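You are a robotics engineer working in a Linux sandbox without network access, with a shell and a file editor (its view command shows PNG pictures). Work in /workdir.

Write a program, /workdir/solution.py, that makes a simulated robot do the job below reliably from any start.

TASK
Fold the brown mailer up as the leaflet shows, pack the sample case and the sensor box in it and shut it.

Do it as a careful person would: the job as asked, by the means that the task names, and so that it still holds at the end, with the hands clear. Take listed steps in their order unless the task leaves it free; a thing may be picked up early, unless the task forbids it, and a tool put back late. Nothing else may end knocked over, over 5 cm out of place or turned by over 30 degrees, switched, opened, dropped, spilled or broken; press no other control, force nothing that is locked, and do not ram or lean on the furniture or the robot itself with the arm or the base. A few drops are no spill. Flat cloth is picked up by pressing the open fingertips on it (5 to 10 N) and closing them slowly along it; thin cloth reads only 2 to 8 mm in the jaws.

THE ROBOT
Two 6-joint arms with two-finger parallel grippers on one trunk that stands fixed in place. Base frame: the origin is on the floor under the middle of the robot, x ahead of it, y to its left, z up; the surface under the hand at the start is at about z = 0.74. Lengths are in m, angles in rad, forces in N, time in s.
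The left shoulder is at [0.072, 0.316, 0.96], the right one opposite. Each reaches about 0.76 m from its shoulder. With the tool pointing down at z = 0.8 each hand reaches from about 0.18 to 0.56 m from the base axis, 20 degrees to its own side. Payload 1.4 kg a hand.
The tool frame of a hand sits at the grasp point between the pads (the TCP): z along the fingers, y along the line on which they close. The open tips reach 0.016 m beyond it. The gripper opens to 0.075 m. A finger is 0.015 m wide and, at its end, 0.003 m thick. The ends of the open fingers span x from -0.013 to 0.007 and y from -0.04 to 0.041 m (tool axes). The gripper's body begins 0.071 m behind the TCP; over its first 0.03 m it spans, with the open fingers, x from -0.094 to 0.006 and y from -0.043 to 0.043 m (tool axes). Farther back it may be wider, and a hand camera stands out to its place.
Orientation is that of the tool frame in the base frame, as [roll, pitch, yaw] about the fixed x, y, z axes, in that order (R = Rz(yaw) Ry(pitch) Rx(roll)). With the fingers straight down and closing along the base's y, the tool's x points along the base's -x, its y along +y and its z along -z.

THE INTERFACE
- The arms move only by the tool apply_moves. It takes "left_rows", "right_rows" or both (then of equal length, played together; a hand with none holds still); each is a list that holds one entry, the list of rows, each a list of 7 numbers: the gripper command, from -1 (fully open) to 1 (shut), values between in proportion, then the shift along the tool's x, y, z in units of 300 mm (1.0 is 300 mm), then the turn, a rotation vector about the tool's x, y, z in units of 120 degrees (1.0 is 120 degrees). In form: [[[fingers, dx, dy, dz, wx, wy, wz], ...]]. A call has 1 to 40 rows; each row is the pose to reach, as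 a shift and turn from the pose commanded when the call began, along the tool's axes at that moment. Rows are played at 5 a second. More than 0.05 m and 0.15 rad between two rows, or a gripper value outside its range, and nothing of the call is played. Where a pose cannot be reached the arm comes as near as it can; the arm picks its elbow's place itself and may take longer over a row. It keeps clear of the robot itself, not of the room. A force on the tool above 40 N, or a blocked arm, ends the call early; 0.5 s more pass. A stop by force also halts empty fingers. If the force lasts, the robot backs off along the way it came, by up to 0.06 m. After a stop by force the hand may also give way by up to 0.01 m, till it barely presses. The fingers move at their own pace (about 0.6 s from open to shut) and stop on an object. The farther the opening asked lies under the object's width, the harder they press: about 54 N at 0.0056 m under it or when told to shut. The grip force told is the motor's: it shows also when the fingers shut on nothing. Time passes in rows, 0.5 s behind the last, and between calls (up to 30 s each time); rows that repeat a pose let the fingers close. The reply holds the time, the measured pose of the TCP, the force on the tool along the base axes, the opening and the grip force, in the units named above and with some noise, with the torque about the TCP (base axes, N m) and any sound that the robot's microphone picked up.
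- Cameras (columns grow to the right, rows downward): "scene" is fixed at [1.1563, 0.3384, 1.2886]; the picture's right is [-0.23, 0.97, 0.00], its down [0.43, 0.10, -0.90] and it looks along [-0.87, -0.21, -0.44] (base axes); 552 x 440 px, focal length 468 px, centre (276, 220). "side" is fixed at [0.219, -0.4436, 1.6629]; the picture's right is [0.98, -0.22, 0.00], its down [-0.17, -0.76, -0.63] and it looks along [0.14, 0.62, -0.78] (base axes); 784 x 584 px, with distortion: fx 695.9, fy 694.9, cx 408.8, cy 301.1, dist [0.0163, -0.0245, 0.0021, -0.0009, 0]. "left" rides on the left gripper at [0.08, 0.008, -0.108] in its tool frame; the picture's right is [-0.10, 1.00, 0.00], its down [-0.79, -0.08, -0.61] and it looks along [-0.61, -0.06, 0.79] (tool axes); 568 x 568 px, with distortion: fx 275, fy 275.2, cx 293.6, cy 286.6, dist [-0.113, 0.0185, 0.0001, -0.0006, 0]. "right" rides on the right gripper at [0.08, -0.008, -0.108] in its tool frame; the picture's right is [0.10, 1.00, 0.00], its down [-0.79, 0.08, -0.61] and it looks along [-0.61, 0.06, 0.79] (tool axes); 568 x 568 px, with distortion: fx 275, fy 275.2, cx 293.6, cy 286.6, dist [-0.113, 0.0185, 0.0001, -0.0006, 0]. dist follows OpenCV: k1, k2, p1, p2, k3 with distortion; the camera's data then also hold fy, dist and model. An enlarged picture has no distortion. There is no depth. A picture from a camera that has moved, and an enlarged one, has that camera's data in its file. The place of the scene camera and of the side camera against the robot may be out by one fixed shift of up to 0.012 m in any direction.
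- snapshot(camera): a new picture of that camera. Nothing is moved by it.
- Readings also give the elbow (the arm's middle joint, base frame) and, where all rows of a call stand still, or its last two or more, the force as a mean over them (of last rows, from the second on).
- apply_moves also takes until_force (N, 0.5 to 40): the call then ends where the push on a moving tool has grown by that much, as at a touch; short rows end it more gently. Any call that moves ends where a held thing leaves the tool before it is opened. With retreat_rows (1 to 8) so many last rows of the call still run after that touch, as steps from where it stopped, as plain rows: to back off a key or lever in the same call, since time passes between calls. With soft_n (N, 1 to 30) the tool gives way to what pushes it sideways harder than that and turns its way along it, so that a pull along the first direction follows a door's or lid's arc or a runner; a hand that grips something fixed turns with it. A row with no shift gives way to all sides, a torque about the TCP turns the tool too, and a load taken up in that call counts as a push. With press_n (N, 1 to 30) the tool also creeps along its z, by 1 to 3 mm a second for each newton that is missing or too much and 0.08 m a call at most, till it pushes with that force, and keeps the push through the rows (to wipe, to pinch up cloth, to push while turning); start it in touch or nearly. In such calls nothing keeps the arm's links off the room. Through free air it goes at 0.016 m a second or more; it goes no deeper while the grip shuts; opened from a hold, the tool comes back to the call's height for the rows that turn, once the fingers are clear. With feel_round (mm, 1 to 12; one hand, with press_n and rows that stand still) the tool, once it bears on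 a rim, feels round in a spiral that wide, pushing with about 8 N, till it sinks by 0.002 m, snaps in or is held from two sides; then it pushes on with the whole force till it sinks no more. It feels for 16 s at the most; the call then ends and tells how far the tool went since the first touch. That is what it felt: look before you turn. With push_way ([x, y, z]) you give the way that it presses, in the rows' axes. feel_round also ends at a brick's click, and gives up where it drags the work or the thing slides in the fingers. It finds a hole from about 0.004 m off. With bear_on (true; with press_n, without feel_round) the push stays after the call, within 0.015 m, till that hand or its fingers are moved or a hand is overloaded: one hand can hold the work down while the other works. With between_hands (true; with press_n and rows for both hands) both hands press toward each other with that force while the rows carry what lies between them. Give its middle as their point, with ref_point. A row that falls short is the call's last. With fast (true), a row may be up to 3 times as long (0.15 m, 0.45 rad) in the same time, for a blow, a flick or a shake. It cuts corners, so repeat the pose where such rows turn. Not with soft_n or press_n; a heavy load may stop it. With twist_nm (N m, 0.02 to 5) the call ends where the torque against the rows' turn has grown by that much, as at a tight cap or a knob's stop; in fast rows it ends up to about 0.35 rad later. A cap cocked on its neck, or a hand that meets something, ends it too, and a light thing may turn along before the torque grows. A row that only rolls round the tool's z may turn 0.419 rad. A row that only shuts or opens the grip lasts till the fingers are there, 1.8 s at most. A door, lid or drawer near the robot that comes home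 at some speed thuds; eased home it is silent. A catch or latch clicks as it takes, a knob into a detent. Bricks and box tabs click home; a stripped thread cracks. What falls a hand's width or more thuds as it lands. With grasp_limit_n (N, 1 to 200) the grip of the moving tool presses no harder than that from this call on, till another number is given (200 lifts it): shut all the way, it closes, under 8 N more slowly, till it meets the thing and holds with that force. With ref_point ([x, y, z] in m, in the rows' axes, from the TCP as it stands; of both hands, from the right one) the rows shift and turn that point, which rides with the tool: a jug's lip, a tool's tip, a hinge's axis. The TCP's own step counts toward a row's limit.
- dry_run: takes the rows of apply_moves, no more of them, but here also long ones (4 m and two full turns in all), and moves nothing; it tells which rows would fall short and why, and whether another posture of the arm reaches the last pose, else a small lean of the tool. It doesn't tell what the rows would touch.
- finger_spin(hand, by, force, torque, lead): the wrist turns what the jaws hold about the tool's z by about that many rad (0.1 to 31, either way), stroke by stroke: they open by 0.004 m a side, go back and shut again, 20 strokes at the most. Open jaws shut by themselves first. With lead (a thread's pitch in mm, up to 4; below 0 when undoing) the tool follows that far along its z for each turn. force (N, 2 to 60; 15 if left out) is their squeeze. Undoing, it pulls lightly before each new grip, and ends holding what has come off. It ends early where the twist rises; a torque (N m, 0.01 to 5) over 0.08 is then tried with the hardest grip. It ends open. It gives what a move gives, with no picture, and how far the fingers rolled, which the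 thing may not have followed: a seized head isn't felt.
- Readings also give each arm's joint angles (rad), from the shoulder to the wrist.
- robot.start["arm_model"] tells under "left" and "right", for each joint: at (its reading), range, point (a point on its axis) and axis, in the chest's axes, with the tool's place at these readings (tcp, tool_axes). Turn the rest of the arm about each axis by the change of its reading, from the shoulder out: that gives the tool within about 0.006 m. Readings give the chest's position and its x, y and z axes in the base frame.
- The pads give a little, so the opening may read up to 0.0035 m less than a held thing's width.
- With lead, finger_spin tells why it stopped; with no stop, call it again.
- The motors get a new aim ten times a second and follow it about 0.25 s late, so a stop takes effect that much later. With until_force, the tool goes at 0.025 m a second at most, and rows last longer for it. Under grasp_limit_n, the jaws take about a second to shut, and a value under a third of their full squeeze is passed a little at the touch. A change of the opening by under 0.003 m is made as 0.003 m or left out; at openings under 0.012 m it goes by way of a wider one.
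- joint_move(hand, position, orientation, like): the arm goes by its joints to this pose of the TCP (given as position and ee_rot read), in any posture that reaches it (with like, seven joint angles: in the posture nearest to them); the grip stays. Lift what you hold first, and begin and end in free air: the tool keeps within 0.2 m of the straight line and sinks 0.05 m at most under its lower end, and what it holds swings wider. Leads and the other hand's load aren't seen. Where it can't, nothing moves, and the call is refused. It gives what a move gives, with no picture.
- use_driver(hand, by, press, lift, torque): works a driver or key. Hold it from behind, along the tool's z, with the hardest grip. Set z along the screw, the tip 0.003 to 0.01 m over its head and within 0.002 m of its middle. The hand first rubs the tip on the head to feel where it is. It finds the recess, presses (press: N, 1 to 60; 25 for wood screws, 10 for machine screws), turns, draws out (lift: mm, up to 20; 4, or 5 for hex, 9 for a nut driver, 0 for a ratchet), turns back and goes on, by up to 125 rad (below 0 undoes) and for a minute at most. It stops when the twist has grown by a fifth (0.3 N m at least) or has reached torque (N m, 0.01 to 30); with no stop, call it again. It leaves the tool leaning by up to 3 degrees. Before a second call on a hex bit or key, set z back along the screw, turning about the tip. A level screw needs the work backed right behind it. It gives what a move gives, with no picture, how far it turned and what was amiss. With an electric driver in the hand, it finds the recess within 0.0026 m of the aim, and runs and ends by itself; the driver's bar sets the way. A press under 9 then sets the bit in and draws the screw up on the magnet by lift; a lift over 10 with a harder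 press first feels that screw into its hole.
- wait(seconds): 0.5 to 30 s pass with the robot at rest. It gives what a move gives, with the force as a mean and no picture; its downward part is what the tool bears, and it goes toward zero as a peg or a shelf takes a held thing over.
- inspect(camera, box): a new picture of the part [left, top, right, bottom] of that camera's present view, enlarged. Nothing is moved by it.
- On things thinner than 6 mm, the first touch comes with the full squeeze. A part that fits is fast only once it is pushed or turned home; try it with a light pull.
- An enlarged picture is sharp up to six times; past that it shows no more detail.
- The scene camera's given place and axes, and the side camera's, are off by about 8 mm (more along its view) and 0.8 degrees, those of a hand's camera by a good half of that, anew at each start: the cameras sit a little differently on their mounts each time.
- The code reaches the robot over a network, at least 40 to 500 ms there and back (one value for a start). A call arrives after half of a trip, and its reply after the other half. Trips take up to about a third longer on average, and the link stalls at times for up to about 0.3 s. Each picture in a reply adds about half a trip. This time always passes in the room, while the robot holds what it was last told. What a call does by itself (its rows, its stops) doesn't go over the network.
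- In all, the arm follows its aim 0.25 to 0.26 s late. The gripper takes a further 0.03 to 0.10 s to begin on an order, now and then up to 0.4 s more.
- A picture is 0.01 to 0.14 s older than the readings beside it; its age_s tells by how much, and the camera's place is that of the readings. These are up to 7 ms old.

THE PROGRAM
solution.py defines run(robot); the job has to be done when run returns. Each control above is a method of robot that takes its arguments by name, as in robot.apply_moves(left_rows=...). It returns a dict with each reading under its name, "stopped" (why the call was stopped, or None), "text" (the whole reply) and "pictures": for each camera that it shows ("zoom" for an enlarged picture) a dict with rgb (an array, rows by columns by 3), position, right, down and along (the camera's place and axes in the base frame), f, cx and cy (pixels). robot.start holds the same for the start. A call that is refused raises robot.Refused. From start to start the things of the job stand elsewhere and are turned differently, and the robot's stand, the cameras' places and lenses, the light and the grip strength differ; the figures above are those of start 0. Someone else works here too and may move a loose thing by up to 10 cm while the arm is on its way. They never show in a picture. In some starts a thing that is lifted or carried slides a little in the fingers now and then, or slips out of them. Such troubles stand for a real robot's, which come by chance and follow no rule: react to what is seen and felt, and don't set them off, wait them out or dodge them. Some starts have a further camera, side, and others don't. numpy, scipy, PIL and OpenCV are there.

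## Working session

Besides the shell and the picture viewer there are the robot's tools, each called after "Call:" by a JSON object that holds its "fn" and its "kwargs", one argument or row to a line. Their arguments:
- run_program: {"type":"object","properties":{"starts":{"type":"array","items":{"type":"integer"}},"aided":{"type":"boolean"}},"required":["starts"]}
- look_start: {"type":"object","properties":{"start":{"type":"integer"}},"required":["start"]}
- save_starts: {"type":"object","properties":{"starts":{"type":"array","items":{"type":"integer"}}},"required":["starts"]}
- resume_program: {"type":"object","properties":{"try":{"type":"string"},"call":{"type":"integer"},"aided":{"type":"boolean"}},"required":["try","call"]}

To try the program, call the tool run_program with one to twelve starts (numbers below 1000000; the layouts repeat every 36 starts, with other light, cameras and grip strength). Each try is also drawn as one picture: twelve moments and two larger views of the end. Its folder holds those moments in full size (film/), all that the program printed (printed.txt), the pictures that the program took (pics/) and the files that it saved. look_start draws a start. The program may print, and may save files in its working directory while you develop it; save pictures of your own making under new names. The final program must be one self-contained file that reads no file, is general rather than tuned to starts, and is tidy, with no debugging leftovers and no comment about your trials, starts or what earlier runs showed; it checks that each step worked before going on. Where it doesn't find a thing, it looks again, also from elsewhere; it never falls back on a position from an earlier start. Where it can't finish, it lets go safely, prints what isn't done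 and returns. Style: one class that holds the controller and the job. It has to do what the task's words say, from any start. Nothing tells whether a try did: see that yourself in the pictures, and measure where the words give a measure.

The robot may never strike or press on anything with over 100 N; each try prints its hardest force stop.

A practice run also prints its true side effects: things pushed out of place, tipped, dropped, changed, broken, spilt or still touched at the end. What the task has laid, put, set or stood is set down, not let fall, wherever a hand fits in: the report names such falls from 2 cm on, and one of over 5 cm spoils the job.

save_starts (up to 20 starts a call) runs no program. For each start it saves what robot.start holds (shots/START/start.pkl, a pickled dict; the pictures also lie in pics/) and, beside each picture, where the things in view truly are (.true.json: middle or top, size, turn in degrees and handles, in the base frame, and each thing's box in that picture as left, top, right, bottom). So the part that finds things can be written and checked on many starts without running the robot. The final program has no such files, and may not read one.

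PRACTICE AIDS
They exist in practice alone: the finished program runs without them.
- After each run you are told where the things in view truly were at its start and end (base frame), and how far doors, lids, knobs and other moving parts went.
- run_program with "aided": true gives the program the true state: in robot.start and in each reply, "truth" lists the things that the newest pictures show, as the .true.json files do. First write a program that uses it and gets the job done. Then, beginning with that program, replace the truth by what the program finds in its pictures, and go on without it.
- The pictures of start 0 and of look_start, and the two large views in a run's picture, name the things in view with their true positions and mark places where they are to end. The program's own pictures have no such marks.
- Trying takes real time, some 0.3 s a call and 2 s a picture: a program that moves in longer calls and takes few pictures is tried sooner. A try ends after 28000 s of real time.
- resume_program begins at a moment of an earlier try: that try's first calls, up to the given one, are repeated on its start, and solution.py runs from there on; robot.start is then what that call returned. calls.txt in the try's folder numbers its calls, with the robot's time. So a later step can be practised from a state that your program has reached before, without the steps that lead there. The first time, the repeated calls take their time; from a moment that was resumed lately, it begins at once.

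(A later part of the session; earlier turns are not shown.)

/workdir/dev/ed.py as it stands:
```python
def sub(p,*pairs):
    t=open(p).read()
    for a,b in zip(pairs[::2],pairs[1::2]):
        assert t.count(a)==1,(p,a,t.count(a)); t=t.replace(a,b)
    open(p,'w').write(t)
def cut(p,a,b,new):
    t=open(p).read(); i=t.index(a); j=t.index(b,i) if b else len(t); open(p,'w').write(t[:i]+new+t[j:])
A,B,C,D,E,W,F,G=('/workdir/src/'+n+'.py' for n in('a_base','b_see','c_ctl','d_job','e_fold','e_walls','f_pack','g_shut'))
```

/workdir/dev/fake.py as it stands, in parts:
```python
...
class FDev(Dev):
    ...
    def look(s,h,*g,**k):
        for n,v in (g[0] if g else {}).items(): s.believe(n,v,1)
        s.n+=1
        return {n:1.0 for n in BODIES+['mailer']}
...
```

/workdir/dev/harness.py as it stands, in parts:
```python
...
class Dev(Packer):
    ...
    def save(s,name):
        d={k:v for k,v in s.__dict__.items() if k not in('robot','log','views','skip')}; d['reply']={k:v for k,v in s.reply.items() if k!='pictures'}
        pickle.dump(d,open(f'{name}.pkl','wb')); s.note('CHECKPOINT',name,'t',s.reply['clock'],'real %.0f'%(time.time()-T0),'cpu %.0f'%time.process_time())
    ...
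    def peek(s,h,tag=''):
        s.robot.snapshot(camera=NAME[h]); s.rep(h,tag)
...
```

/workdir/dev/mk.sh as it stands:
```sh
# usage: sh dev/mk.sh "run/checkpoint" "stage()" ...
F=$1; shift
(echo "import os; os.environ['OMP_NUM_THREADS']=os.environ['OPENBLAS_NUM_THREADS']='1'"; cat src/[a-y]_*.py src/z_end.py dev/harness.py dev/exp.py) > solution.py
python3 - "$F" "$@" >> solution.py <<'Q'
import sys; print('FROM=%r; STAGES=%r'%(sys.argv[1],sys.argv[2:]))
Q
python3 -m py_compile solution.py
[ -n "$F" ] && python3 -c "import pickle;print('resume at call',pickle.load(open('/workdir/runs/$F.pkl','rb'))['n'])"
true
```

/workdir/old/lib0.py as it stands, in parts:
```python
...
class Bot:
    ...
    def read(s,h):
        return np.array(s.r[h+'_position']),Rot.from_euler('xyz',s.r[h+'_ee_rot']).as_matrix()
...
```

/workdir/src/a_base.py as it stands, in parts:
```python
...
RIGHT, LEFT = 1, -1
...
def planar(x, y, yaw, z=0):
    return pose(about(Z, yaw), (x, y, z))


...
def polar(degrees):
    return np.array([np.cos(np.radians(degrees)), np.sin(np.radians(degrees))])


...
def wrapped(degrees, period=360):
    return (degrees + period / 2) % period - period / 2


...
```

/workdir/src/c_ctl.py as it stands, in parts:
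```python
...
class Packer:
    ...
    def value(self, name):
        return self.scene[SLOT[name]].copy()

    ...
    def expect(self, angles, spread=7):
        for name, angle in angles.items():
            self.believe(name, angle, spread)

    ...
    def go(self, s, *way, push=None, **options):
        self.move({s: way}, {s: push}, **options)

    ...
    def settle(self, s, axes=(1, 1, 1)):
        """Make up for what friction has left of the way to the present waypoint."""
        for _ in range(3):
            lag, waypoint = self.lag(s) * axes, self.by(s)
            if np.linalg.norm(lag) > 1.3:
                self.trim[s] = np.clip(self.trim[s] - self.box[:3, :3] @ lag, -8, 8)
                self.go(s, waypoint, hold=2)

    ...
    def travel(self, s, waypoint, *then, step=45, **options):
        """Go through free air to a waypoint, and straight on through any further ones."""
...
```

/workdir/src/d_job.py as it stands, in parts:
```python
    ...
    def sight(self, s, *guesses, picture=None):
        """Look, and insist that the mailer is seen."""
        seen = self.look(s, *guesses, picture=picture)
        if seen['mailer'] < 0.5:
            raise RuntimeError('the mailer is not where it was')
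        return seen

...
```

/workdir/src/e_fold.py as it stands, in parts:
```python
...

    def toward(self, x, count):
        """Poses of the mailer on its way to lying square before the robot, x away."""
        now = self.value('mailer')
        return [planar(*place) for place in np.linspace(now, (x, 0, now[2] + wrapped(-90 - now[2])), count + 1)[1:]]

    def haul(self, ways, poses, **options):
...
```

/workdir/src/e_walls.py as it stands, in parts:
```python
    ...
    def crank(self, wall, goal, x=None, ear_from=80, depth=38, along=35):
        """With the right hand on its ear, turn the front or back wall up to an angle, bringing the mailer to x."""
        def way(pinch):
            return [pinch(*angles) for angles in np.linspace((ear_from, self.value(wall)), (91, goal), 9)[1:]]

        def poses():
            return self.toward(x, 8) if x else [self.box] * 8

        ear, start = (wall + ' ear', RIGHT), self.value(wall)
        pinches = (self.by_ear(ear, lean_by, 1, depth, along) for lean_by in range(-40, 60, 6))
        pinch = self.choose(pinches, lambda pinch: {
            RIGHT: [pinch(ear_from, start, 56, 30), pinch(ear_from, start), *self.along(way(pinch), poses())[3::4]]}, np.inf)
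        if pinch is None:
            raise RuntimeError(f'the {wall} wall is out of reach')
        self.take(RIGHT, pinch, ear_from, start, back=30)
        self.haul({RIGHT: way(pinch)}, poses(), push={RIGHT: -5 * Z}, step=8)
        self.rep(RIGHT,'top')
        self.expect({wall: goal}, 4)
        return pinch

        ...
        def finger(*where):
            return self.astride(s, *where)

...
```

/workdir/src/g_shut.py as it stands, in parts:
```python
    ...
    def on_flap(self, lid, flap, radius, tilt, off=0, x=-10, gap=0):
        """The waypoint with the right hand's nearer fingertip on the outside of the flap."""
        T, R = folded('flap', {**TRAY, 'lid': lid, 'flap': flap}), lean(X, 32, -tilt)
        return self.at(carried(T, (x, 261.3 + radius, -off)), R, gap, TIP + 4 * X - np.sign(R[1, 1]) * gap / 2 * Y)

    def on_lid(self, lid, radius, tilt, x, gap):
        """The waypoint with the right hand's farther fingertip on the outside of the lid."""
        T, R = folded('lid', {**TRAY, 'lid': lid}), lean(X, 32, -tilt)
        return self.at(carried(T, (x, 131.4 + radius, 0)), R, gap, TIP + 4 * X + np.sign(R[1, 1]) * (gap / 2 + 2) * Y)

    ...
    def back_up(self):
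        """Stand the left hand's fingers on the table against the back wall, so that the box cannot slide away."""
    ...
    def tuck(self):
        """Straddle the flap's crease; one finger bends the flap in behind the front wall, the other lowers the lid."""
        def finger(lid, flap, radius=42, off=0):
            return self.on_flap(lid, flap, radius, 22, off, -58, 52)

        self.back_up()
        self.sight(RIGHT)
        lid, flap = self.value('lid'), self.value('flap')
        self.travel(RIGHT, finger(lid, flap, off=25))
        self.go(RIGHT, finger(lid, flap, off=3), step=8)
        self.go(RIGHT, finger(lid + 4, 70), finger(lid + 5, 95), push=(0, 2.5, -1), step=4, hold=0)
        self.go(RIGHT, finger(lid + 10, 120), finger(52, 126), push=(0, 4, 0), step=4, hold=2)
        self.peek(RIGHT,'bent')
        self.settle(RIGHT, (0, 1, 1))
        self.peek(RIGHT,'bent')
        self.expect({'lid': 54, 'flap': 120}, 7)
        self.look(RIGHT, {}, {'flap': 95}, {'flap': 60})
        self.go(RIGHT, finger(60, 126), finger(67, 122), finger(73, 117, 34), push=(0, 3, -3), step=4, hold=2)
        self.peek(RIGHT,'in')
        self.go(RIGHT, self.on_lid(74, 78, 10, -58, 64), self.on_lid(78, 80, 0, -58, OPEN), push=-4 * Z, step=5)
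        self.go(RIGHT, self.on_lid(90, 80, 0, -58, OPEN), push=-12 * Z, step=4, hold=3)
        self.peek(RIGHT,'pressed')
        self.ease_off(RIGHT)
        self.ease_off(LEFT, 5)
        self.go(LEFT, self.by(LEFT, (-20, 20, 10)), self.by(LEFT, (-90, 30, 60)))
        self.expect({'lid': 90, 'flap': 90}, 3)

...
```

View /workdir/runs/097_start35/film.png

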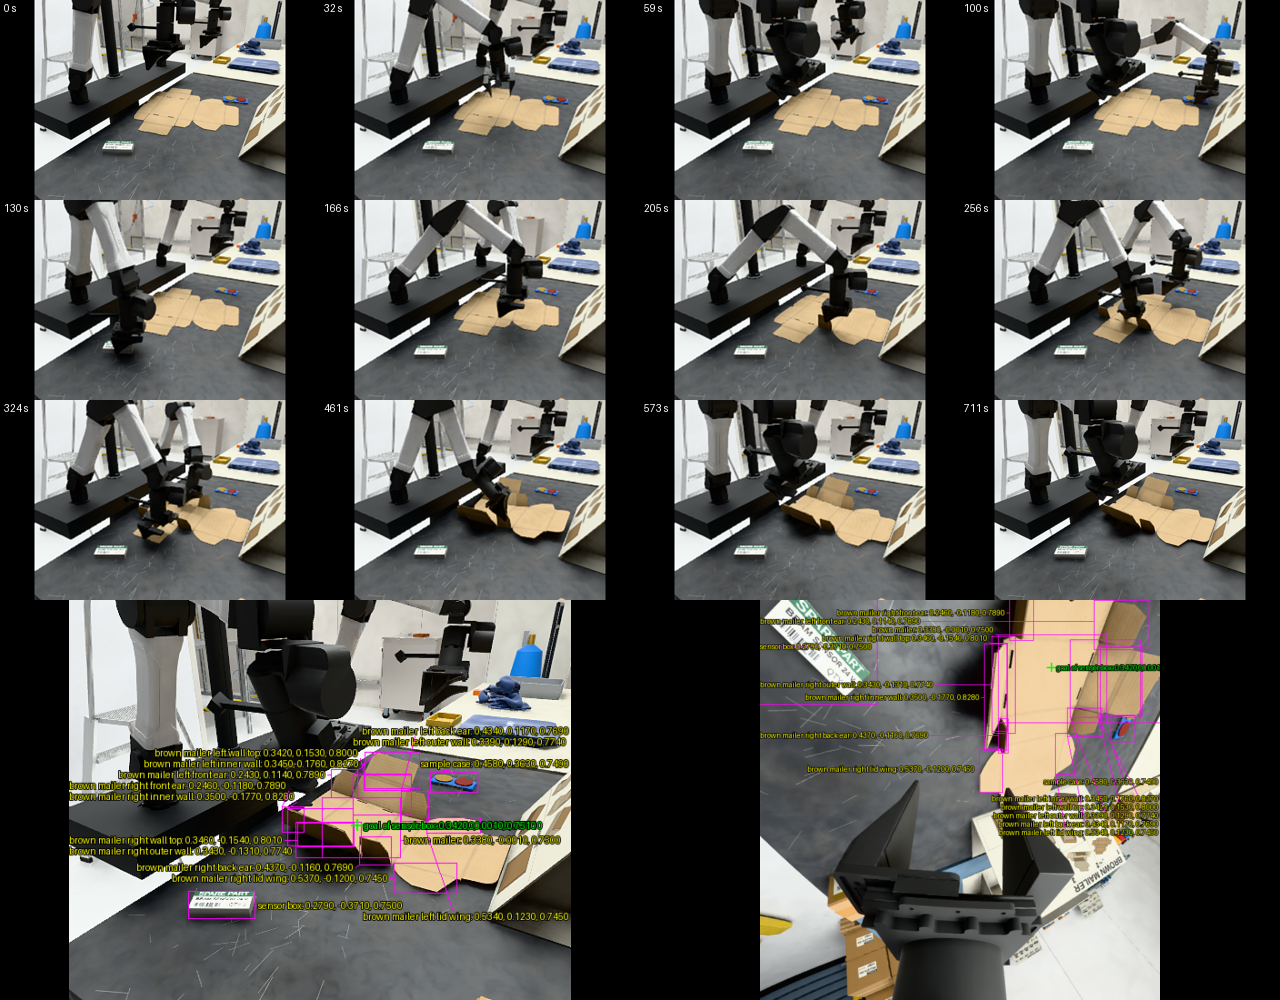

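```bash
cd /workdir && ls runs/097_start35/film runs/097_start35/pics | head -30 | tr '\n' ' '; grep -n "^19[0-9]" runs/097_start35/calls.txt | cut -c1-100 | head -8; python3 - <<'Q'
import glob
from PIL import Image
f=sorted(glob.glob('/workdir/runs/097_start35/film/*'))
print(f[9:11])
ims=[Image.open(x) for x in f[9:11]]
W=sum(i.width for i in ims); o=Image.new('RGB',(W,ims[0].height)); x=0
for i in ims: o.paste(i,(x,0)); x+=i.width
o.save('/workdir/tmp/a.png'); print(o.size)
Q
```

```text
runs/097_start35/film: 00_0s.png 01_32s.png 02_59s.png 03_100s.png 04_130s.png 05_166s.png 06_205s.png 07_256s.png 08_324s.png 09_461s.png 10_573s.png 11_711s.png  runs/097_start35/pics: 000_left.json 000_left.png 000_right.json 000_right.png 000_scene.json 000_scene.png 000_side.json 000_side.png 005_right.json 005_right.png 008_right.json 008_right.png 010_right.json 010_right.png 013_right.json 190:190 452.6 s snapshot
191:191 454.5 s apply_moves
192:192 456.3 s apply_moves
193:193 460.6 s apply_moves
194:194 462.3 s apply_moves
195:195 463.6 s apply_moves
196:196 465.2 s apply_moves
197:197 466.6 s apply_moves
['/workdir/runs/097_start35/film/09_461s.png', '/workdir/runs/097_start35/film/10_573s.png']
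(1280, 400)
```

View /workdir/tmp/a.png

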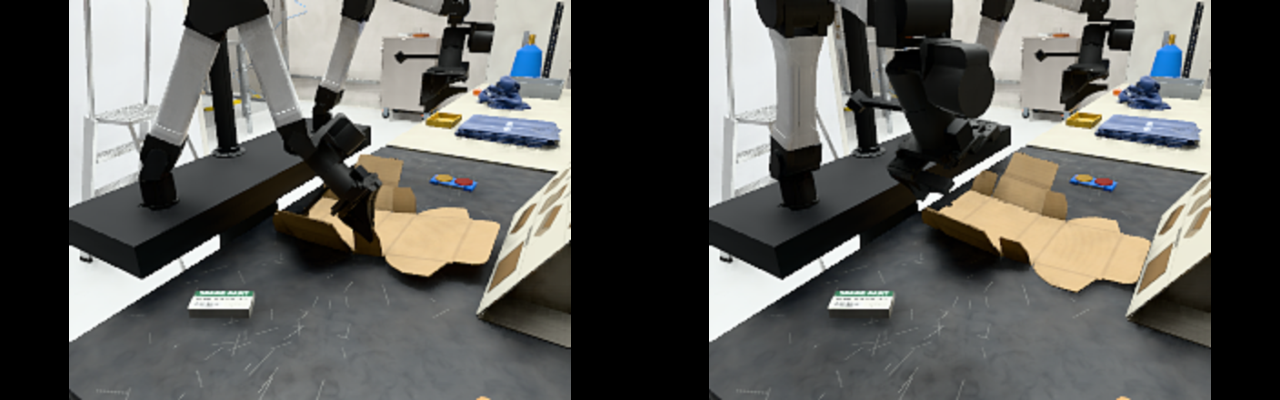

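```bash
cd /workdir && python3 - <<'Q'
exec(open('dev/ed.py').read())
sub(W,"""            return self.toward(x, 8) if x else [self.box] * 8
""","""            return [self.toward(x, 64)[k * k * k // 8 - 1 if k > 1 else 0] for k in range(1, 9)] if x else [self.box] * 8
""")
sub(E,"""    def toward(self, x, count):
        \"\"\"Poses of the mailer on its way to lying square before the robot, x away.\"\"\"
        now = self.value('mailer')
        return [planar(*place) for place in np.linspace(now, (x, 0, now[2] + wrapped(-90 - now[2])), count + 1)[1:]]
""","""    def toward(self, x, count, lateness=1):
        \"\"\"Poses of the mailer on its way to lying square before the robot, x away.\"\"\"
        now = self.value('mailer')
        way = np.array([x - now[0], -now[1], wrapped(-90 - now[2])])
        return [planar(*now + way * (k / count) ** lateness) for k in range(1, count + 1)]
""")
sub(W,"[self.toward(x, 64)[k * k * k // 8 - 1 if k > 1 else 0] for k in range(1, 9)]","self.toward(x, 8, 3)",
'''turn the front or back wall up to an angle, bringing the mailer to x."""''','''turn the front or back wall up to an angle, bringing the mailer to x.

        The mailer is moved late, when the lid has risen clear of what stands behind it.
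        """''')
Q
sh dev/mk.sh "" "work()" && N=3000 python3 dev/fake.py 35:656 14:730 | grep -E "TIGHT|ROUTE|clock|Error|choose|Stop"; grep -E "look|bent| in |pressed|backed" runs/097_start4/log.txt | tail -12 | sed -E 's/\[ +/[/g; s/  +/ /g' | cut -c1-150
```

```text
-- 35:656 depth 656 clock 756 calls 409
194 choose 12.42
196 TIGHT ['right'] {'body': 4}
197 TIGHT ['right'] {'body': 4}
-- 14:730 depth 730 clock 759 calls 409
194 choose 12.42
196 TIGHT ['right'] {'body': 4}
197 TIGHT ['right'] {'body': 4}
364 look l 0.80 d[-1.8 -1.6 -0.2] box[382.2 -3.3 -89.9] e[-2.8 -2.3 0.1]
375 look r 0.60 d[0.1 3.8 0. ] box[407. 0.2 -90.8] e[-5. -3.8 -0.8] lid=32(0.8) rw=84(0.4) lw=90!93(-)
385 look r 0.59 d[2.2 2.4 -0.1] box[404.7 2.3 -91. ] e[-7.3 -1.7 -1. ] lid=40(0.7)
390 backed l err [-2.4 0.2 -3. ] gap 0.0 box[409. 4. -89.]
391 look r 0.55 d[-1.3 1.8 0.1] box[401.9 1.9 -89.9] e[-7.1 -2.1 -0.9]
396 bent r err [0.5 3.3 5.8] gap 52.3 lid:45 flap:125 rw:88
400 bent r err [-2. 2.4 -0.4] gap 51.9 lid:45 flap:126 rw:88
401 look r 0.61 d[-0.4 -0. 0.4] box[402.1 1.8 -89.9] e[-6.9 -2.2 -0.9] lid=47(0.8) flap=126(0.5)
403 in r err [-2.7 14.7 9.8] gap 51.9 lid:58 flap:130 rw:88
406 pressed r err [5. 10.7 -5.1] gap 74.9 box[399. -4. -89.] lid:91 flap:89 rw:89
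414 look r 0.79 d[-7.9 1.4 0.2] box[396.3 -5.8 -89. ] e[-2.7 -1.8 0. ] lid=90(0.9) flap=90(-) rw=85!89(-)
415 look l 0.90 d[-1.6 1.9 0.2] box[395.8 -6.9 -88.8] e[-3.2 -2.9 0.2] rw=85!89(-)
```

```bash
cd /workdir && python3 - <<'Q'
exec(open('dev/ed.py').read())
cut(G,"            return self.on_flap(lid, flap, radius, 22","        self.go(RIGHT, self.on_lid(74",'''            tilt = np.degrees(np.arcsin((radius * polar(flap)[1] + 3) / 54)) + lid - 90
            return self.on_flap(lid, flap, radius, max(8, tilt), off, -58, 52)

        self.back_up()
        self.sight(RIGHT)
        lid, flap = self.value('lid'), self.value('flap')
        self.travel(RIGHT, finger(lid, flap, off=25))
        self.go(RIGHT, finger(lid, flap, off=3), step=8)
        self.go(RIGHT, finger(lid + 4, 70), finger(lid + 6, 95), push=(0, 2.5, -1), step=4, hold=0)
        self.go(RIGHT, finger(lid + 10, 118), finger(52, 124), push=(0, 3.5, -2), step=4, hold=2)
        self.settle(RIGHT, (0, 1, 1))
        self.peek(RIGHT,'bent')
        self.expect({'lid': 50, 'flap': 120}, 7)
        self.look(RIGHT, {}, {'flap': 95}, {'flap': 60})
        if self.value('flap') < 105:
            raise RuntimeError('the flap slipped off the finger')
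        self.go(RIGHT, finger(60, 124), finger(67, 121), finger(73, 118, 38), push=(0, 2.5, -5), step=4, hold=2)
        self.settle(RIGHT, (0, 1, 1))
        self.peek(RIGHT,'in')
''')
Q
sh dev/mk.sh "" "work()" && N=3000 python3 dev/fake.py 35:656 | grep -E "TIGHT|ROUTE|clock|Error|choose|Stop"; cat > dev/sum.sh <<'Q'
# usage: sh dev/sum.sh RUN  -> one-screen summary
for d in runs/$1_*; do echo "## $d $(grep CHECKPOINT $d/log.txt | tail -1 | cut -d' ' -f3-)"; grep -E "MISHAP|ROUTE|stopped|out of reach|Error|near |shove|^[0-9]+ depth${2:+|$2}" $d/log.txt | sed -E "s/\[ +/[/g; s/  +/ /g; s/'//g; s/\[(attempt, )?f, /[/" | cut -c1-${W:-140} | head -${H:-8}; done
Q
```

```text
-- 35:656 depth 656 clock 757 calls 408
194 choose 12.42
196 TIGHT ['right'] {'body': 4}
197 TIGHT ['right'] {'body': 4}
```

Call:
{"fn": "run_program", "kwargs": {
  "starts": [35,0,8,13,24,27],
  "aided": true
}}

```text
start 35: the program ran to its end; ended at 1493 s after 627 calls; force stops 0; side effects: none; picture: runs/098_start35/film.png
truly, at the start (base frame, m): brown mailer middle [0.27, 0.041, 0.741], turned -77.0 degrees; sample case middle [0.529, 0.268, 0.749], turned 15.0 degrees; brown mailer inside top [0.274, 0.042, 0.743], turned -77.0 degrees; sensor box middle [0.283, -0.339, 0.75], turned 29.0 degrees; brown mailer right wall top middle [0.31, -0.131, 0.741], turned to 0.0 degrees (shut 90.0, open 0.0); brown mailer right inner wall middle [0.318, -0.165, 0.741], turned to 0.0 degrees (shut 90.0, open 0.0); brown mailer right outer wall middle [0.302, -0.096, 0.741], turned to 0.0 degrees (shut 90.0, open 0.0); brown mailer right front ear middle [0.205, -0.112, 0.741], turned to -0.0 degrees (shut 90.0, open 0.0); brown mailer right back ear middle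 [0.396, -0.068, 0.741], turned to 0.0 degrees (shut 90.0, open 0.0); brown mailer left inner wall middle [0.223, 0.248, 0.741], turned to 0.0 degrees (shut 90.0, open 0.0); brown mailer front wall middle [0.174, 0.019, 0.741], turned to 0.0 degrees (shut 90.0, open 0.0); brown mailer back wall middle [0.367, 0.064, 0.741], turned to -0.0 degrees (shut 90.0, open 0.0); brown mailer right lid wing middle [0.49, -0.033, 0.741], turned to 0.0 degrees (shut 90.0, open 0.0); brown mailer left wall top middle [0.231, 0.214, 0.741], turned to 0.0 degrees (shut 90.0, open 0.0); brown mailer left back ear middle [0.335, 0.195, 0.741], turned to 0.0 degrees (shut 90.0, open 0.0); brown mailer left outer wall middle [0.239, 0.179, 0.741], turned to 0.0 degrees (shut 90.0, open 0.0)
truly, at the end (base frame, m): brown mailer middle [0.373, -0.197, 0.741], turned -148.0 degrees; sample case middle [0.365, -0.173, 0.752], turned -150.0 degrees; brown mailer inside top [0.375, -0.201, 0.743], turned -148.0 degrees; sensor box middle [0.392, -0.229, 0.753], turned 34.0 degrees; brown mailer tuck flap middle [0.381, -0.209, 0.935], turned to 77.5 degrees (shut 90.0, open 0.0); brown mailer lid middle [0.403, -0.244, 0.87], turned to 11.8 degrees (shut 90.0, open 0.0); brown mailer right lid wing middle [0.296, -0.291, 0.869], turned to 42.4 degrees (shut 90.0, open 0.0); brown mailer right wall top middle [0.284, -0.253, 0.806], turned to 93.8 degrees (shut 90.0, open 0.0); brown mailer left lid wing middle [0.506, -0.181, 0.872], turned to -2.2 degrees (shut 90.0, open 0.0); brown mailer back wall middle [0.409, -0.254, 0.774], turned to 88.9 degrees (shut 90.0, open 0.0); brown mailer right back ear middle [0.304, -0.284, 0.773], turned to 89.6 degrees (shut 90.0, open 0.0); brown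 mailer right inner wall middle [0.287, -0.251, 0.774], turned to 85.6 degrees (shut 90.0, open 0.0); brown mailer right outer wall middle [0.281, -0.255, 0.774], turned to 89.6 degrees (shut 90.0, open 0.0); brown mailer right front ear middle [0.264, -0.222, 0.773], turned to 89.6 degrees (shut 90.0, open 0.0); brown mailer left wall top middle [0.462, -0.142, 0.806], turned to 93.8 degrees (shut 90.0, open 0.0); brown mailer front wall middle [0.338, -0.141, 0.774], turned to 89.6 degrees (shut 90.0, open 0.0)
truly, parts that move: brown mailer right wall top turns from 90 (shut) to 0 (open) degrees: 0 at the start, -0.7 to 100.3 on the way, 93.8 at the end; brown mailer right inner wall turns from 90 (shut) to 0 (open) degrees: 0 at the start, -0.3 to 108 on the way, 85.6 at the end; brown mailer right outer wall turns from 90 (shut) to 0 (open) degrees: 0 at the start, 0 to 105.8 on the way, 89.6 at the end; brown mailer right front ear turns from 90 (shut) to 0 (open) degrees: -0 at the start, -0 to 131.9 on the way, 89.6 at the end; brown mailer right back ear turns from 90 (shut) to 0 (open) degrees: 0 at the start, 0 to 131.7 on the way, 89.6 at the end; brown mailer left inner wall turns from 90 (shut) to 0 (open) degrees: 0 at the start, -0.3 to 110.4 on the way, 85.6 at the end; brown mailer front wall turns from 90 (shut) to 0 (open) degrees: 0 at the start, -0.2 to 92 on the way, 89.6 at the end; brown mailer back wall turns from 90 (shut) to 0 (open) degrees: -0 at the start, -0 to 92 on the way, 88.9 at the end
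Trying again to fold the mailer up: the back wall does not stay up.
Trying again to fold the mailer up: the back wall does not stay up.
Trying again to shut the lid: the flap slipped off the finger.
Trying again to shut the lid: the flap slipped off the finger.
Trying again to shut the lid: the mailer is not where it was.
Stopped: the fingers missed the card. Still to do: shut the lid.

start 0: the program ran to its end; ended at 1107 s after 451 calls; force stops 0; side effects: none; picture: runs/098_start0/film.png
truly, at the start (base frame, m): brown mailer middle [0.276, 0.125, 0.741], turned -59.0 degrees; sample case middle [0.415, 0.515, 0.749], turned 140.0 degrees; brown mailer inside top [0.279, 0.127, 0.743], turned -59.0 degrees; sensor box middle [0.397, -0.258, 0.75], turned -43.0 degrees; brown mailer left inner wall middle [0.166, 0.307, 0.741], turned to 0.0 degrees (shut 90.0, open 0.0); brown mailer left wall top middle [0.184, 0.276, 0.741], turned to 0.0 degrees (shut 90.0, open 0.0); brown mailer left back ear middle [0.29, 0.291, 0.741], turned to 0.0 degrees (shut 90.0, open 0.0); brown mailer left lid wing middle [0.383, 0.331, 0.741], turned to 0.0 degrees (shut 90.0, open 0.0); brown mailer left outer wall middle [0.203, 0.246, 0.741], turned to 0.0 degrees (shut 90.0, open 0.0); brown mailer right inner wall middle [0.385, -0.057, 0.741], turned to 0.0 degrees (shut 90.0, open 0.0); brown mailer right front ear middle [0.262, -0.041, 0.741], turned to -0.0 degrees (shut 90.0, open 0.0); brown mailer left front ear middle [0.122, 0.19, 0.741], turned to -0.0 degrees (shut 90.0, open 0.0); brown mailer right wall top middle [0.367, -0.027, 0.741], turned to 0.0 degrees (shut 90.0, open 0.0); brown mailer right outer wall middle [0.349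, 0.004, 0.741], turned to 0.0 degrees (shut 90.0, open 0.0)
truly, at the end (base frame, m): brown mailer middle [0.371, 0.003, 0.754], turned -90.0 degrees; sample case middle [0.415, 0.515, 0.749], turned 140.0 degrees; brown mailer inside top [0.375, 0.003, 0.755], turned -90.0 degrees; sensor box middle [0.397, -0.367, 0.75], turned -29.0 degrees; brown mailer right inner wall middle [0.384, -0.182, 0.823], turned to 1.1 degrees (shut 90.0, open 0.0); brown mailer left inner wall middle [0.384, 0.192, 0.819], turned to 0.7 degrees (shut 90.0, open 0.0); brown mailer right wall top middle [0.379, -0.156, 0.799], turned to 1.0 degrees (shut 90.0, open 0.0); brown mailer left wall top middle [0.379, 0.165, 0.797], turned to 0.6 degrees (shut 90.0, open 0.0); brown mailer right front ear middle [0.317, -0.113, 0.807], turned to 67.3 degrees (shut 90.0, open 0.0); brown mailer left front ear middle [0.317, 0.12, 0.807], turned to 68.0 degrees (shut 90.0, open 0.0); brown mailer right outer wall middle [0.374, -0.129, 0.776], turned to 41.7 degrees (shut 90.0, open 0.0); brown mailer left outer wall middle [0.375, 0.137, 0.774], turned to 39.1 degrees (shut 90.0, open 0.0); brown mailer right back ear middle [0.46, -0.114, 0.775], turned to 64.9 degrees (shut 90.0, open 0.0); brown mailer left back ear middle [0.46, 0.12, 0.775], turned to 65.5 degrees (shut 90.0, open 0.0); brown mailer right lid wing middle [0.564, -0.118, 0.77], turned to 0.0 degrees (shut 90.0, open 0.0); brown mailer left lid wing middle [0.564, 0.124, 0.77], turned to 0.1 degrees (shut 90.0, open 0.0)
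truly, parts that move: brown mailer left inner wall turns from 90 (shut) to 0 (open) degrees: 0 at the start, -0.6 to 12.2 on the way, 0.7 at the end; brown mailer left wall top turns from 90 (shut) to 0 (open) degrees: 0 at the start, -0.8 to 12.2 on the way, 0.6 at the end; brown mailer left back ear turns from 90 (shut) to 0 (open) degrees: 0 at the start, 0 to 130.8 on the way, 65.5 at the end; brown mailer left lid wing turns from 90 (shut) to 0 (open) degrees: 0 at the start, 0 to 0.1 on the way, 0.1 at the end; brown mailer left outer wall turns from 90 (shut) to 0 (open) degrees: 0 at the start, 0 to 106.5 on the way, 39.1 at the end; brown mailer right inner wall turns from 90 (shut) to 0 (open) degrees: 0 at the start, -0.5 to 10.7 on the way, 1.1 at the end; brown mailer right front ear turns from 90 (shut) to 0 (open) degrees: -0 at the start, -0 to 133 on the way, 67.3 at the end; brown mailer left front ear turns from 90 (shut) to 0 (open) degrees: -0 at the start, -0 to 133.8 on the way, 68 at the end
Trying again to crease the blank: the outer does not stay up.
Trying again to fold the mailer up: the back wall does not stay up.
Trying again to fold the mailer up: the mailer is not where it was.
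Trying again to fold the mailer up: the mailer is not where it was.
Stopped: cannot find the mailer. Still to do: fold the mailer up, pack the things, shut the lid.

start 8: the program ran to its end; ended at 714 s after 259 calls; force stops 0; side effects: none; picture: runs/098_start8/film.png
truly, at the start (base frame, m): brown mailer middle [0.535, 0.203, 0.741], turned 97.0 degrees; sample case middle [0.545, 0.495, 0.749], turned -177.0 degrees; brown mailer inside top [0.531, 0.202, 0.743], turned 97.0 degrees; sensor box middle [0.704, -0.14, 0.75], turned 39.0 degrees; brown mailer right lid wing middle [0.324, 0.299, 0.741], turned to 0.0 degrees (shut 90.0, open 0.0); brown mailer right back ear middle [0.421, 0.325, 0.741], turned to 0.0 degrees (shut 90.0, open 0.0); brown mailer right inner wall middle [0.509, 0.413, 0.741], turned to 0.0 degrees (shut 90.0, open 0.0); brown mailer right wall top middle [0.513, 0.378, 0.741], turned to 0.0 degrees (shut 90.0, open 0.0); brown mailer tuck flap middle [0.247, 0.168, 0.741], turned to -0.0 degrees (shut 90.0, open 0.0)
truly, at the end (base frame, m): brown mailer middle [0.442, 0.023, 0.742], turned -164.0 degrees; sample case middle [0.412, 0.532, 0.749], turned 180.0 degrees; brown mailer inside top [0.443, 0.019, 0.743], turned -164.0 degrees; sensor box middle [0.442, -0.395, 0.75], turned 30.0 degrees; brown mailer right lid wing middle [0.379, -0.201, 0.742], turned to 0.3 degrees (shut 90.0, open 0.0); brown mailer tuck flap middle [0.521, -0.256, 0.742], turned to -0.0 degrees (shut 90.0, open 0.0); brown mailer front wall middle [0.415, 0.118, 0.742], turned to 0.0 degrees (shut 90.0, open 0.0); brown mailer right back ear middle [0.339, -0.108, 0.742], turned to 0.3 degrees (shut 90.0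, open 0.0); brown mailer lid middle [0.496, -0.166, 0.742], turned to 0.0 degrees (shut 90.0, open 0.0); brown mailer right front ear middle [0.286, 0.08, 0.742], turned to 0.3 degrees (shut 90.0, open 0.0); brown mailer left front ear middle [0.545, 0.154, 0.742], turned to 0.0 degrees (shut 90.0, open 0.0); brown mailer back wall middle [0.469, -0.073, 0.742], turned to -0.0 degrees (shut 90.0, open 0.0); brown mailer right wall top middle [0.272, -0.025, 0.742], turned to 0.0 degrees (shut 90.0, open 0.0); brown mailer right outer wall middle [0.306, -0.016, 0.742], turned to 0.2 degrees (shut 90.0, open 0.0); brown mailer right inner wall middle [0.238, -0.035, 0.742], turned to 0.0 degrees (shut 90.0, open 0.0); brown mailer left lid wing middle [0.613, -0.134, 0.742], turned to 0.1 degrees (shut 90.0, open 0.0)
truly, parts that move: brown mailer right lid wing turns from 90 (shut) to 0 (open) degrees: 0 at the start, 0 to 0.3 on the way, 0.3 at the end; brown mailer right back ear turns from 90 (shut) to 0 (open) degrees: 0 at the start, 0 to 0.3 on the way, 0.3 at the end; brown mailer right inner wall turns from 90 (shut) to 0 (open) degrees: 0 at the start, 0 to 0 on the way, 0 at the end; brown mailer right wall top turns from 90 (shut) to 0 (open) degrees: 0 at the start, 0 to 0 on the way, 0 at the end; brown mailer tuck flap turns from 90 (shut) to 0 (open) degrees: -0 at the start, -0 to -0 on the way, -0 at the end; brown mailer left inner wall turns from 90 (shut) to 0 (open) degrees: 0 at the start, 0 to 0 on the way, 0 at the end; brown mailer left lid wing turns from 90 (shut) to 0 (open) degrees: 0 at the start, 0 to 0.1 on the way, 0.1 at the end; brown mailer left back ear turns from 90 (shut) to 0 (open) degrees: 0 at the start, 0 to 128.1 on the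 way, 65 at the end
Trying again to crease the blank: the mailer is not where it was.
Trying again to crease the blank: a hand met something: stopped in row 4 (left hand): the arm was blocked (hand on something outside); the commanded pose is now the measured one.
Trying again to crease the blank: a hand met something: stopped in row 4 (left hand): the arm was blocked (hand on something outside); the commanded pose is now the measured one.
Trying again to crease the blank: a hand met something: stopped in row 4 (left hand): the arm was blocked (hand on something outside); the commanded pose is now the measured one.
Trying again to crease the blank: a hand met something: stopped in row 4 (left hand): the arm was blocked (hand on something outside); the commanded pose is now the measured one.
Stopped: a hand met something: stopped in row 4 (left hand): the arm was blocked (hand on something outside); the commanded pose is now the measured one. Still to do: crease the blank, fold the mailer up, pack the things, shut the lid.

start 13: the program ran to its end; ended at 362 s after 107 calls; force stops 1, the hardest at 40 N; side effects: none; picture: runs/098_start13/film.png
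truly, at the start (base frame, m): brown mailer middle [0.413, 0.074, 0.741], turned -113.0 degrees; sample case middle [0.65, 0.413, 0.749], turned -91.0 degrees; brown mailer inside top [0.417, 0.073, 0.743], turned -113.0 degrees; sensor box middle [0.486, -0.326, 0.75], turned 124.0 degrees; brown mailer right inner wall middle [0.33, -0.121, 0.741], turned to 0.0 degrees (shut 90.0, open 0.0); brown mailer right wall top middle [0.344, -0.089, 0.741], turned to 0.0 degrees (shut 90.0, open 0.0); brown mailer right outer wall middle [0.358, -0.056, 0.741], turned to 0.0 degrees (shut 90.0, open 0.0); brown mailer right front ear middle [0.27, -0.012, 0.741], turned to -0.0 degrees (shut 90.0, open 0.0); brown mailer right back ear middle [0.45, -0.088, 0.741], turned to 0.0 degrees (shut 90.0, open 0.0); brown mailer front wall middle [0.322, 0.113, 0.741], turned to 0.0 degrees (shut 90.0, open 0.0); brown mailer right lid wing middle [0.548, -0.115, 0.741], turned to 0.0 degrees (shut 90.0, open 0.0); brown mailer back wall middle [0.504, 0.036, 0.741], turned to -0.0 degrees (shut 90.0, open 0.0); brown mailer lid middle [0.594, -0.002, 0.741], turned to -0.0 degrees (shut 90.0, open 0.0); brown mailer left front ear middle [0.376, 0.237, 0.741], turned to -0.0 degrees (shut 90.0, open 0.0); brown mailer left inner wall middle [0.496, 0.27, 0.741], turned to 0.0 degrees (shut 90.0, open 0.0); brown mailer left outer wall middle [0.468, 0.204, 0.741], turned to 0.0 degrees (shut 90.0, open 0.0)
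truly, at the end (base frame, m): brown mailer middle [0.413, 0.074, 0.741], turned -113.0 degrees; sample case middle [0.669, 0.419, 0.749], turned -89.0 degrees; brown mailer inside top [0.417, 0.073, 0.743], turned -113.0 degrees; sensor box middle [0.486, -0.326, 0.75], turned 124.0 degrees; brown mailer left front ear middle [0.376, 0.237, 0.741], turned to -0.0 degrees (shut 90.0, open 0.0); brown mailer left wall top middle [0.482, 0.237, 0.741], turned to 0.0 degrees (shut 90.0, open 0.0); brown mailer left inner wall middle [0.496, 0.27, 0.741], turned to 0.0 degrees (shut 90.0, open 0.0); brown mailer left outer wall middle [0.468, 0.204, 0.741], turned to 0.0 degrees (shut 90.0, open 0.0); brown mailer right inner wall middle [0.33, -0.121, 0.741], turned to 0.0 degrees (shut 90.0, open 0.0); brown mailer front wall middle [0.322, 0.113, 0.741], turned to 0.0 degrees (shut 90.0, open 0.0); brown mailer right wall top middle [0.344, -0.089, 0.741], turned to 0.0 degrees (shut 90.0, open 0.0); brown mailer right back ear middle [0.45, -0.088, 0.741], turned to 0.0 degrees (shut 90.0, open 0.0); brown mailer left back ear middle [0.556, 0.16, 0.741], turned to 0.0 degrees (shut 90.0, open 0.0); brown mailer right outer wall middle [0.358, -0.056, 0.741], turned to 0.0 degrees (shut 90.0, open 0.0); brown mailer right lid wing middle [0.548, -0.115, 0.741], turned to 0.0 degrees (shut 90.0, open 0.0); brown mailer back wall middle [0.504, 0.036, 0.741], turned to -0.0 degrees (shut 90.0, open 0.0)
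truly, parts that move: brown mailer right inner wall turns from 90 (shut) to 0 (open) degrees: 0 at the start, 0 to 0 on the way, 0 at the end; brown mailer right wall top turns from 90 (shut) to 0 (open) degrees: 0 at the start, 0 to 0 on the way, 0 at the end; brown mailer right outer wall turns from 90 (shut) to 0 (open) degrees: 0 at the start, 0 to 0 on the way, 0 at the end; brown mailer right front ear turns from 90 (shut) to 0 (open) degrees: -0 at the start, -0 to -0 on the way, -0 at the end; brown mailer right back ear turns from 90 (shut) to 0 (open) degrees: 0 at the start, 0 to 0 on the way, 0 at the end; brown mailer front wall turns from 90 (shut) to 0 (open) degrees: 0 at the start, 0 to 0 on the way, 0 at the end; brown mailer right lid wing turns from 90 (shut) to 0 (open) degrees: 0 at the start, 0 to 0 on the way, 0 at the end; brown mailer back wall turns from 90 (shut) to 0 (open) degrees: -0 at the start, -0 to -0 on the way, -0 at the end
Trying again to clear the things out of the way: the sample case is out of reach.
Trying again to clear the things out of the way: a hand met something: stopped in row 4 (left hand): the force on the tool passed its limit at 40 N (the readings are from after the stop); the commanded pose is now the measured one.
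Trying again to clear the things out of the way: the sample case is out of reach.
Stopped: the sample case is out of reach. Still to do: clear the things out of the way, crease the blank, fold the mailer up, pack the things, shut the lid.

start 24: the program ran to its end; ended at 1465 s after 544 calls; force stops 0; side effects: none; picture: runs/098_start24/film.png
truly, at the start (base frame, m): brown mailer middle [0.375, -0.133, 0.741], turned 33.0 degrees; sample case middle [0.352, 0.318, 0.749], turned -15.0 degrees; brown mailer inside top [0.373, -0.129, 0.743], turned 33.0 degrees; sensor box middle [0.329, -0.409, 0.75], turned 6.0 degrees; brown mailer lid middle [0.268, 0.032, 0.741], turned to 0.0 degrees (shut 90.0, open 0.0); brown mailer tuck flap middle [0.217, 0.111, 0.741], turned to -0.0 degrees (shut 90.0, open 0.0); brown mailer right lid wing middle [0.369, 0.099, 0.741], turned to 0.0 degrees (shut 90.0, open 0.0); brown mailer back wall middle [0.321, -0.049, 0.741], turned to -0.0 degrees (shut 90.0, open 0.0); brown mailer left lid wing middle [0.165, -0.033, 0.741], turned to 0.0 degrees (shut 90.0, open 0.0); brown mailer left front ear middle [0.315, -0.288, 0.741], turned to -0.0 degrees (shut 90.0, open 0.0); brown mailer left outer wall middle [0.256, -0.209, 0.741], turned to 0.0 degrees (shut 90.0, open 0.0); brown mailer right back ear middle [0.435, 0.023, 0.741], turned to 0.0 degrees (shut 90.0, open 0.0); brown mailer left wall top middle [0.226, -0.229, 0.741], turned to 0.0 degrees (shut 90.0, open 0.0); brown mailer left inner wall middle [0.197, -0.248, 0.741], turned to 0.0 degrees (shut 90.0, open 0.0); brown mailer front wall middle [0.429, -0.216, 0.741], turned to 0.0 degrees (shut 90.0, open 0.0); brown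 mailer left back ear middle [0.208, -0.124, 0.741], turned to 0.0 degrees (shut 90.0, open 0.0)
truly, at the end (base frame, m): brown mailer middle [0.327, 0.001, 0.741], turned -88.0 degrees; sample case middle [0.346, 0.377, 0.749], turned 1.0 degrees; brown mailer inside top [0.331, 0.001, 0.743], turned -88.0 degrees; sensor box middle [0.329, -0.409, 0.75], turned 6.0 degrees; brown mailer left inner wall middle [0.321, 0.213, 0.742], turned to 0.0 degrees (shut 90.0, open 0.0); brown mailer right inner wall middle [0.333, -0.211, 0.742], turned to -0.5 degrees (shut 90.0, open 0.0); brown mailer left wall top middle [0.322, 0.178, 0.742], turned to 0.1 degrees (shut 90.0, open 0.0); brown mailer right wall top middle [0.332, -0.176, 0.742], turned to -0.4 degrees (shut 90.0, open 0.0); brown mailer left back ear middle [0.422, 0.12, 0.769], turned to 67.1 degrees (shut 90.0, open 0.0); brown mailer right back ear middle [0.428, -0.112, 0.769], turned to 68.0 degrees (shut 90.0, open 0.0); brown mailer left outer wall middle [0.323, 0.142, 0.742], turned to 0.1 degrees (shut 90.0, open 0.0); brown mailer right outer wall middle [0.331, -0.14, 0.742], turned to 0.4 degrees (shut 90.0, open 0.0); brown mailer right front ear middle [0.233, -0.118, 0.769], turned to 67.0 degrees (shut 90.0, open 0.0); brown mailer left front ear middle [0.226, 0.114, 0.769], turned to 68.6 degrees (shut 90.0, open 0.0); brown mailer left lid wing middle [0.522, 0.128, 0.742], turned to 0.9 degrees (shut 90.0, open 0.0); brown mailer right lid wing middle [0.529, -0.115, 0.742], turned to 0.0 degrees (shut 90.0, open 0.0)
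truly, parts that move: brown mailer lid turns from 90 (shut) to 0 (open) degrees: 0 at the start, -0.1 to 0.6 on the way, -0 at the end; brown mailer tuck flap turns from 90 (shut) to 0 (open) degrees: -0 at the start, -0 to -0 on the way, -0 at the end; brown mailer right lid wing turns from 90 (shut) to 0 (open) degrees: 0 at the start, 0 to 0 on the way, 0 at the end; brown mailer back wall turns from 90 (shut) to 0 (open) degrees: -0 at the start, -1 to 0.3 on the way, 0 at the end; brown mailer left lid wing turns from 90 (shut) to 0 (open) degrees: 0 at the start, 0 to 1.1 on the way, 0.9 at the end; brown mailer left front ear turns from 90 (shut) to 0 (open) degrees: -0 at the start, -0 to 134.9 on the way, 68.6 at the end; brown mailer left outer wall turns from 90 (shut) to 0 (open) degrees: 0 at the start, 0 to 0.6 on the way, 0.1 at the end; brown mailer right back ear turns from 90 (shut) to 0 (open) degrees: 0 at the start, 0 to 133.7 on the way, 68 at the end
Trying again to crease the blank: the outer does not stay up.
Trying again to crease the blank: the outer does not stay up.
Trying again to crease the blank: the outer does not stay up.
Trying again to crease the blank: the outer does not stay up.
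Trying again to crease the blank: the outer does not stay up.
Stopped: the outer does not stay up. Still to do: crease the blank, fold the mailer up, pack the things, shut the lid.

start 27: the program ran to its end; ended at 596 s after 207 calls; force stops 0; side effects: none; picture: runs/098_start27/film.png
truly, at the start (base frame, m): brown mailer middle [0.539, 0.043, 0.741], turned 94.0 degrees; sample case middle [0.388, 0.29, 0.749], turned -143.0 degrees; brown mailer inside top [0.535, 0.043, 0.743], turned 94.0 degrees; sensor box middle [0.537, -0.27, 0.75], turned 165.0 degrees; brown mailer right lid wing middle [0.333, 0.15, 0.741], turned to 0.0 degrees (shut 90.0, open 0.0); brown mailer right back ear middle [0.432, 0.171, 0.741], turned to 0.0 degrees (shut 90.0, open 0.0); brown mailer lid middle [0.343, 0.029, 0.741], turned to 0.0 degrees (shut 90.0, open 0.0); brown mailer right wall top middle [0.526, 0.219, 0.741], turned to 0.0 degrees (shut 90.0, open 0.0); brown mailer right outer wall middle [0.529, 0.184, 0.741], turned to 0.0 degrees (shut 90.0, open 0.0); brown mailer back wall middle [0.44, 0.036, 0.741], turned to -0.0 degrees (shut 90.0, open 0.0); brown mailer right inner wall middle [0.524, 0.255, 0.741], turned to 0.0 degrees (shut 90.0, open 0.0); brown mailer tuck flap middle [0.249, 0.022, 0.741], turned to -0.0 degrees (shut 90.0, open 0.0); brown mailer right front ear middle [0.627, 0.185, 0.741], turned to -0.0 degrees (shut 90.0, open 0.0); brown mailer left lid wing middle [0.35, -0.092, 0.741], turned to 0.0 degrees (shut 90.0, open 0.0); brown mailer left back ear middle [0.451, -0.099, 0.741], turned to 0.0 degrees (shut 90.0, open 0.0); brown mailer front wall middle [0.637, 0.05, 0.741], turned to 0.0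 degrees (shut 90.0, open 0.0)
truly, at the end (base frame, m): brown mailer middle [0.537, 0.057, 0.742], turned 96.0 degrees; sample case middle [0.394, 0.391, 0.749], turned -150.0 degrees; brown mailer inside top [0.533, 0.056, 0.743], turned 96.0 degrees; sensor box middle [0.46, -0.362, 0.75], turned -180.0 degrees; brown mailer right back ear middle [0.427, 0.181, 0.742], turned to 0.0 degrees (shut 90.0, open 0.0); brown mailer right lid wing middle [0.329, 0.158, 0.742], turned to 0.0 degrees (shut 90.0, open 0.0); brown mailer right inner wall middle [0.517, 0.268, 0.742], turned to -0.0 degrees (shut 90.0, open 0.0); brown mailer right wall top middle [0.52, 0.233, 0.742], turned to -0.0 degrees (shut 90.0, open 0.0); brown mailer right outer wall middle [0.524, 0.197, 0.742], turned to 0.0 degrees (shut 90.0, open 0.0); brown mailer left lid wing middle [0.352, -0.083, 0.742], turned to 0.0 degrees (shut 90.0, open 0.0); brown mailer left back ear middle [0.453, -0.087, 0.742], turned to 0.0 degrees (shut 90.0, open 0.0); brown mailer left inner wall middle [0.558, -0.154, 0.742], turned to 0.0 degrees (shut 90.0, open 0.0); brown mailer back wall middle [0.439, 0.047, 0.742], turned to -0.0 degrees (shut 90.0, open 0.0); brown mailer lid middle [0.342, 0.038, 0.742], turned to 0.0 degrees (shut 90.0, open 0.0); brown mailer left wall top middle [0.554, -0.119, 0.742], turned to 0.0 degrees (shut 90.0, open 0.0); brown mailer right front ear middle [0.621, 0.2, 0.742], turned to 0.0 degrees (shut 90.0, open 0.0)
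truly, parts that move: brown mailer right lid wing turns from 90 (shut) to 0 (open) degrees: 0 at the start, 0 to 0 on the way, 0 at the end; brown mailer right back ear turns from 90 (shut) to 0 (open) degrees: 0 at the start, 0 to 0 on the way, 0 at the end; brown mailer lid turns from 90 (shut) to 0 (open) degrees: 0 at the start, 0 to 0 on the way, 0 at the end; brown mailer right wall top turns from 90 (shut) to 0 (open) degrees: 0 at the start, 0 to 0 on the way, -0 at the end; brown mailer right outer wall turns from 90 (shut) to 0 (open) degrees: 0 at the start, 0 to 0 on the way, 0 at the end; brown mailer back wall turns from 90 (shut) to 0 (open) degrees: -0 at the start, -0 to -0 on the way, -0 at the end; brown mailer right inner wall turns from 90 (shut) to 0 (open) degrees: 0 at the start, 0 to 0 on the way, -0 at the end; brown mailer tuck flap turns from 90 (shut) to 0 (open) degrees: -0 at the start, -0 to -0 on the way, -0 at the end
Trying again to crease the blank: a hand met something: stopped in row 2 (left hand): the arm was blocked (hand on something outside); the commanded pose is now the measured one.
Trying again to crease the blank: a hand met something: stopped in row 4 (left hand): the arm was blocked (hand on something outside); the commanded pose is now the measured one.
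Trying again to crease the blank: a hand met something: stopped in row 4 (left hand): the arm was blocked (hand on something outside); the commanded pose is now the measured one.
Trying again to crease the blank: a hand met something: stopped in row 4 (left hand): the arm was blocked (hand on something outside); the commanded pose is now the measured one.
Trying again to crease the blank: a hand met something: stopped in row 4 (left hand): the arm was blocked (hand on something outside); the commanded pose is now the measured one.
Stopped: a hand met something: stopped in row 4 (left hand): the arm was blocked (hand on something outside); the commanded pose is now the measured one. Still to do: crease the blank, fold the mailer up, pack the things, shut the lid.
```

```bash
cd /workdir; sh dev/sum.sh 098 " bent | in r"
```

```text
## runs/098_start0 work t 1107.4 real 1299 cpu 281
35 depth 664.0
38 sensor box near [397.1 -267.1 -44.8] 1.1
218 MISHAP the outer does not stay up [crease_blank, crease]
300 MISHAP the back wall does not stay up [fold_tray, crease_wall]
323 MISHAP the mailer is not where it was [fold_tray, crease_wall, crank, take, sight]
407 MISHAP the mailer is not where it was [fold_tray, f, stand_walls, crank, take, sight]
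449 MISHAP cannot find the mailer [attempt, find_mailer]
## runs/098_start13 work t 361.7 real 360 cpu 126
34 depth 800.0
34 MISHAP the sample case is out of reach [clear_away, pick]
60 > stopped in row 4 (left hand): the force on the tool passed its limit at 40 N (the readings are from after the stop); the commanded pose
60 MISHAP a hand met something: stopped in row 4 (left hand): the force on the tool passed its limit at 40 N (the readings are from after th
85 sample case near [678.3 416.9 -86.1] 0.94
85 MISHAP the sample case is out of reach [clear_away, pick]
105 MISHAP the sample case is out of reach [clear_away, pick]
## runs/098_start24 work t 1464.7 real 1604 cpu 252
35 depth 640.0
178 MISHAP the outer does not stay up [crease_blank, crease]
257 MISHAP the outer does not stay up [crease_blank, crease]
336 MISHAP the outer does not stay up [crease_blank, crease]
404 MISHAP the outer does not stay up [crease_blank, crease]
472 MISHAP the outer does not stay up [crease_blank, crease]
540 MISHAP the outer does not stay up [crease_blank, crease]
## runs/098_start27 work t 595.6 real 632 cpu 237
34 depth 800.0
63 > stopped in row 2 (left hand): the arm was blocked (hand on something outside); the commanded pose is now the measured one
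63 MISHAP a hand met something: stopped in row 2 (left hand): the arm was blocked (hand on something outside); the commanded pose is now the
91 > stopped in row 4 (left hand): the arm was blocked (hand on something outside); the commanded pose is now the measured one
91 MISHAP a hand met something: stopped in row 4 (left hand): the arm was blocked (hand on something outside); the commanded pose is now the
119 > stopped in row 4 (left hand): the arm was blocked (hand on something outside); the commanded pose is now the measured one
119 MISHAP a hand met something: stopped in row 4 (left hand): the arm was blocked (hand on something outside); the commanded pose is now th
147 > stopped in row 4 (left hand): the arm was blocked (hand on something outside); the commanded pose is now the measured one
## runs/098_start35 work t 1493.0 real 1726 cpu 199
34 depth 656.0
199 MISHAP the back wall does not stay up [fold_tray, crease_wall]
231 MISHAP the back wall does not stay up [fold_tray, crease_wall]
387 sample case near [519.6 352.5 -0.3] 0.94
476 bent r err [3. -1.2 -2.5] gap 51.4 lid:54 flap:126 rw:88
477 MISHAP the flap slipped off the finger [shut, f, tuck]
514 bent r err [0.7 8.6 0.1] gap 51.8 lid:44 flap:134
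515 MISHAP the flap slipped off the finger [shut, f, tuck]
## runs/098_start8 work t 713.5 real 763 cpu 249
34 depth 848.0
37 sample case near [486.8 485.5 364.4] 0.81
40 sample case near [572.4 499.8 183.6] 0.93
91 MISHAP the mailer is not where it was [crease_blank, place_blank, sight]
113 shove [468.8 61. 176.8]
118 shoved r err [2.4 6.9 2.6] gap 0.0 box[445. 89. -179.]
125 shove [464.9 94.7 -179.4]
130 shoved l err [0.2 -6.2 0.5] gap 0.0 box[444. 15. -165.]
```

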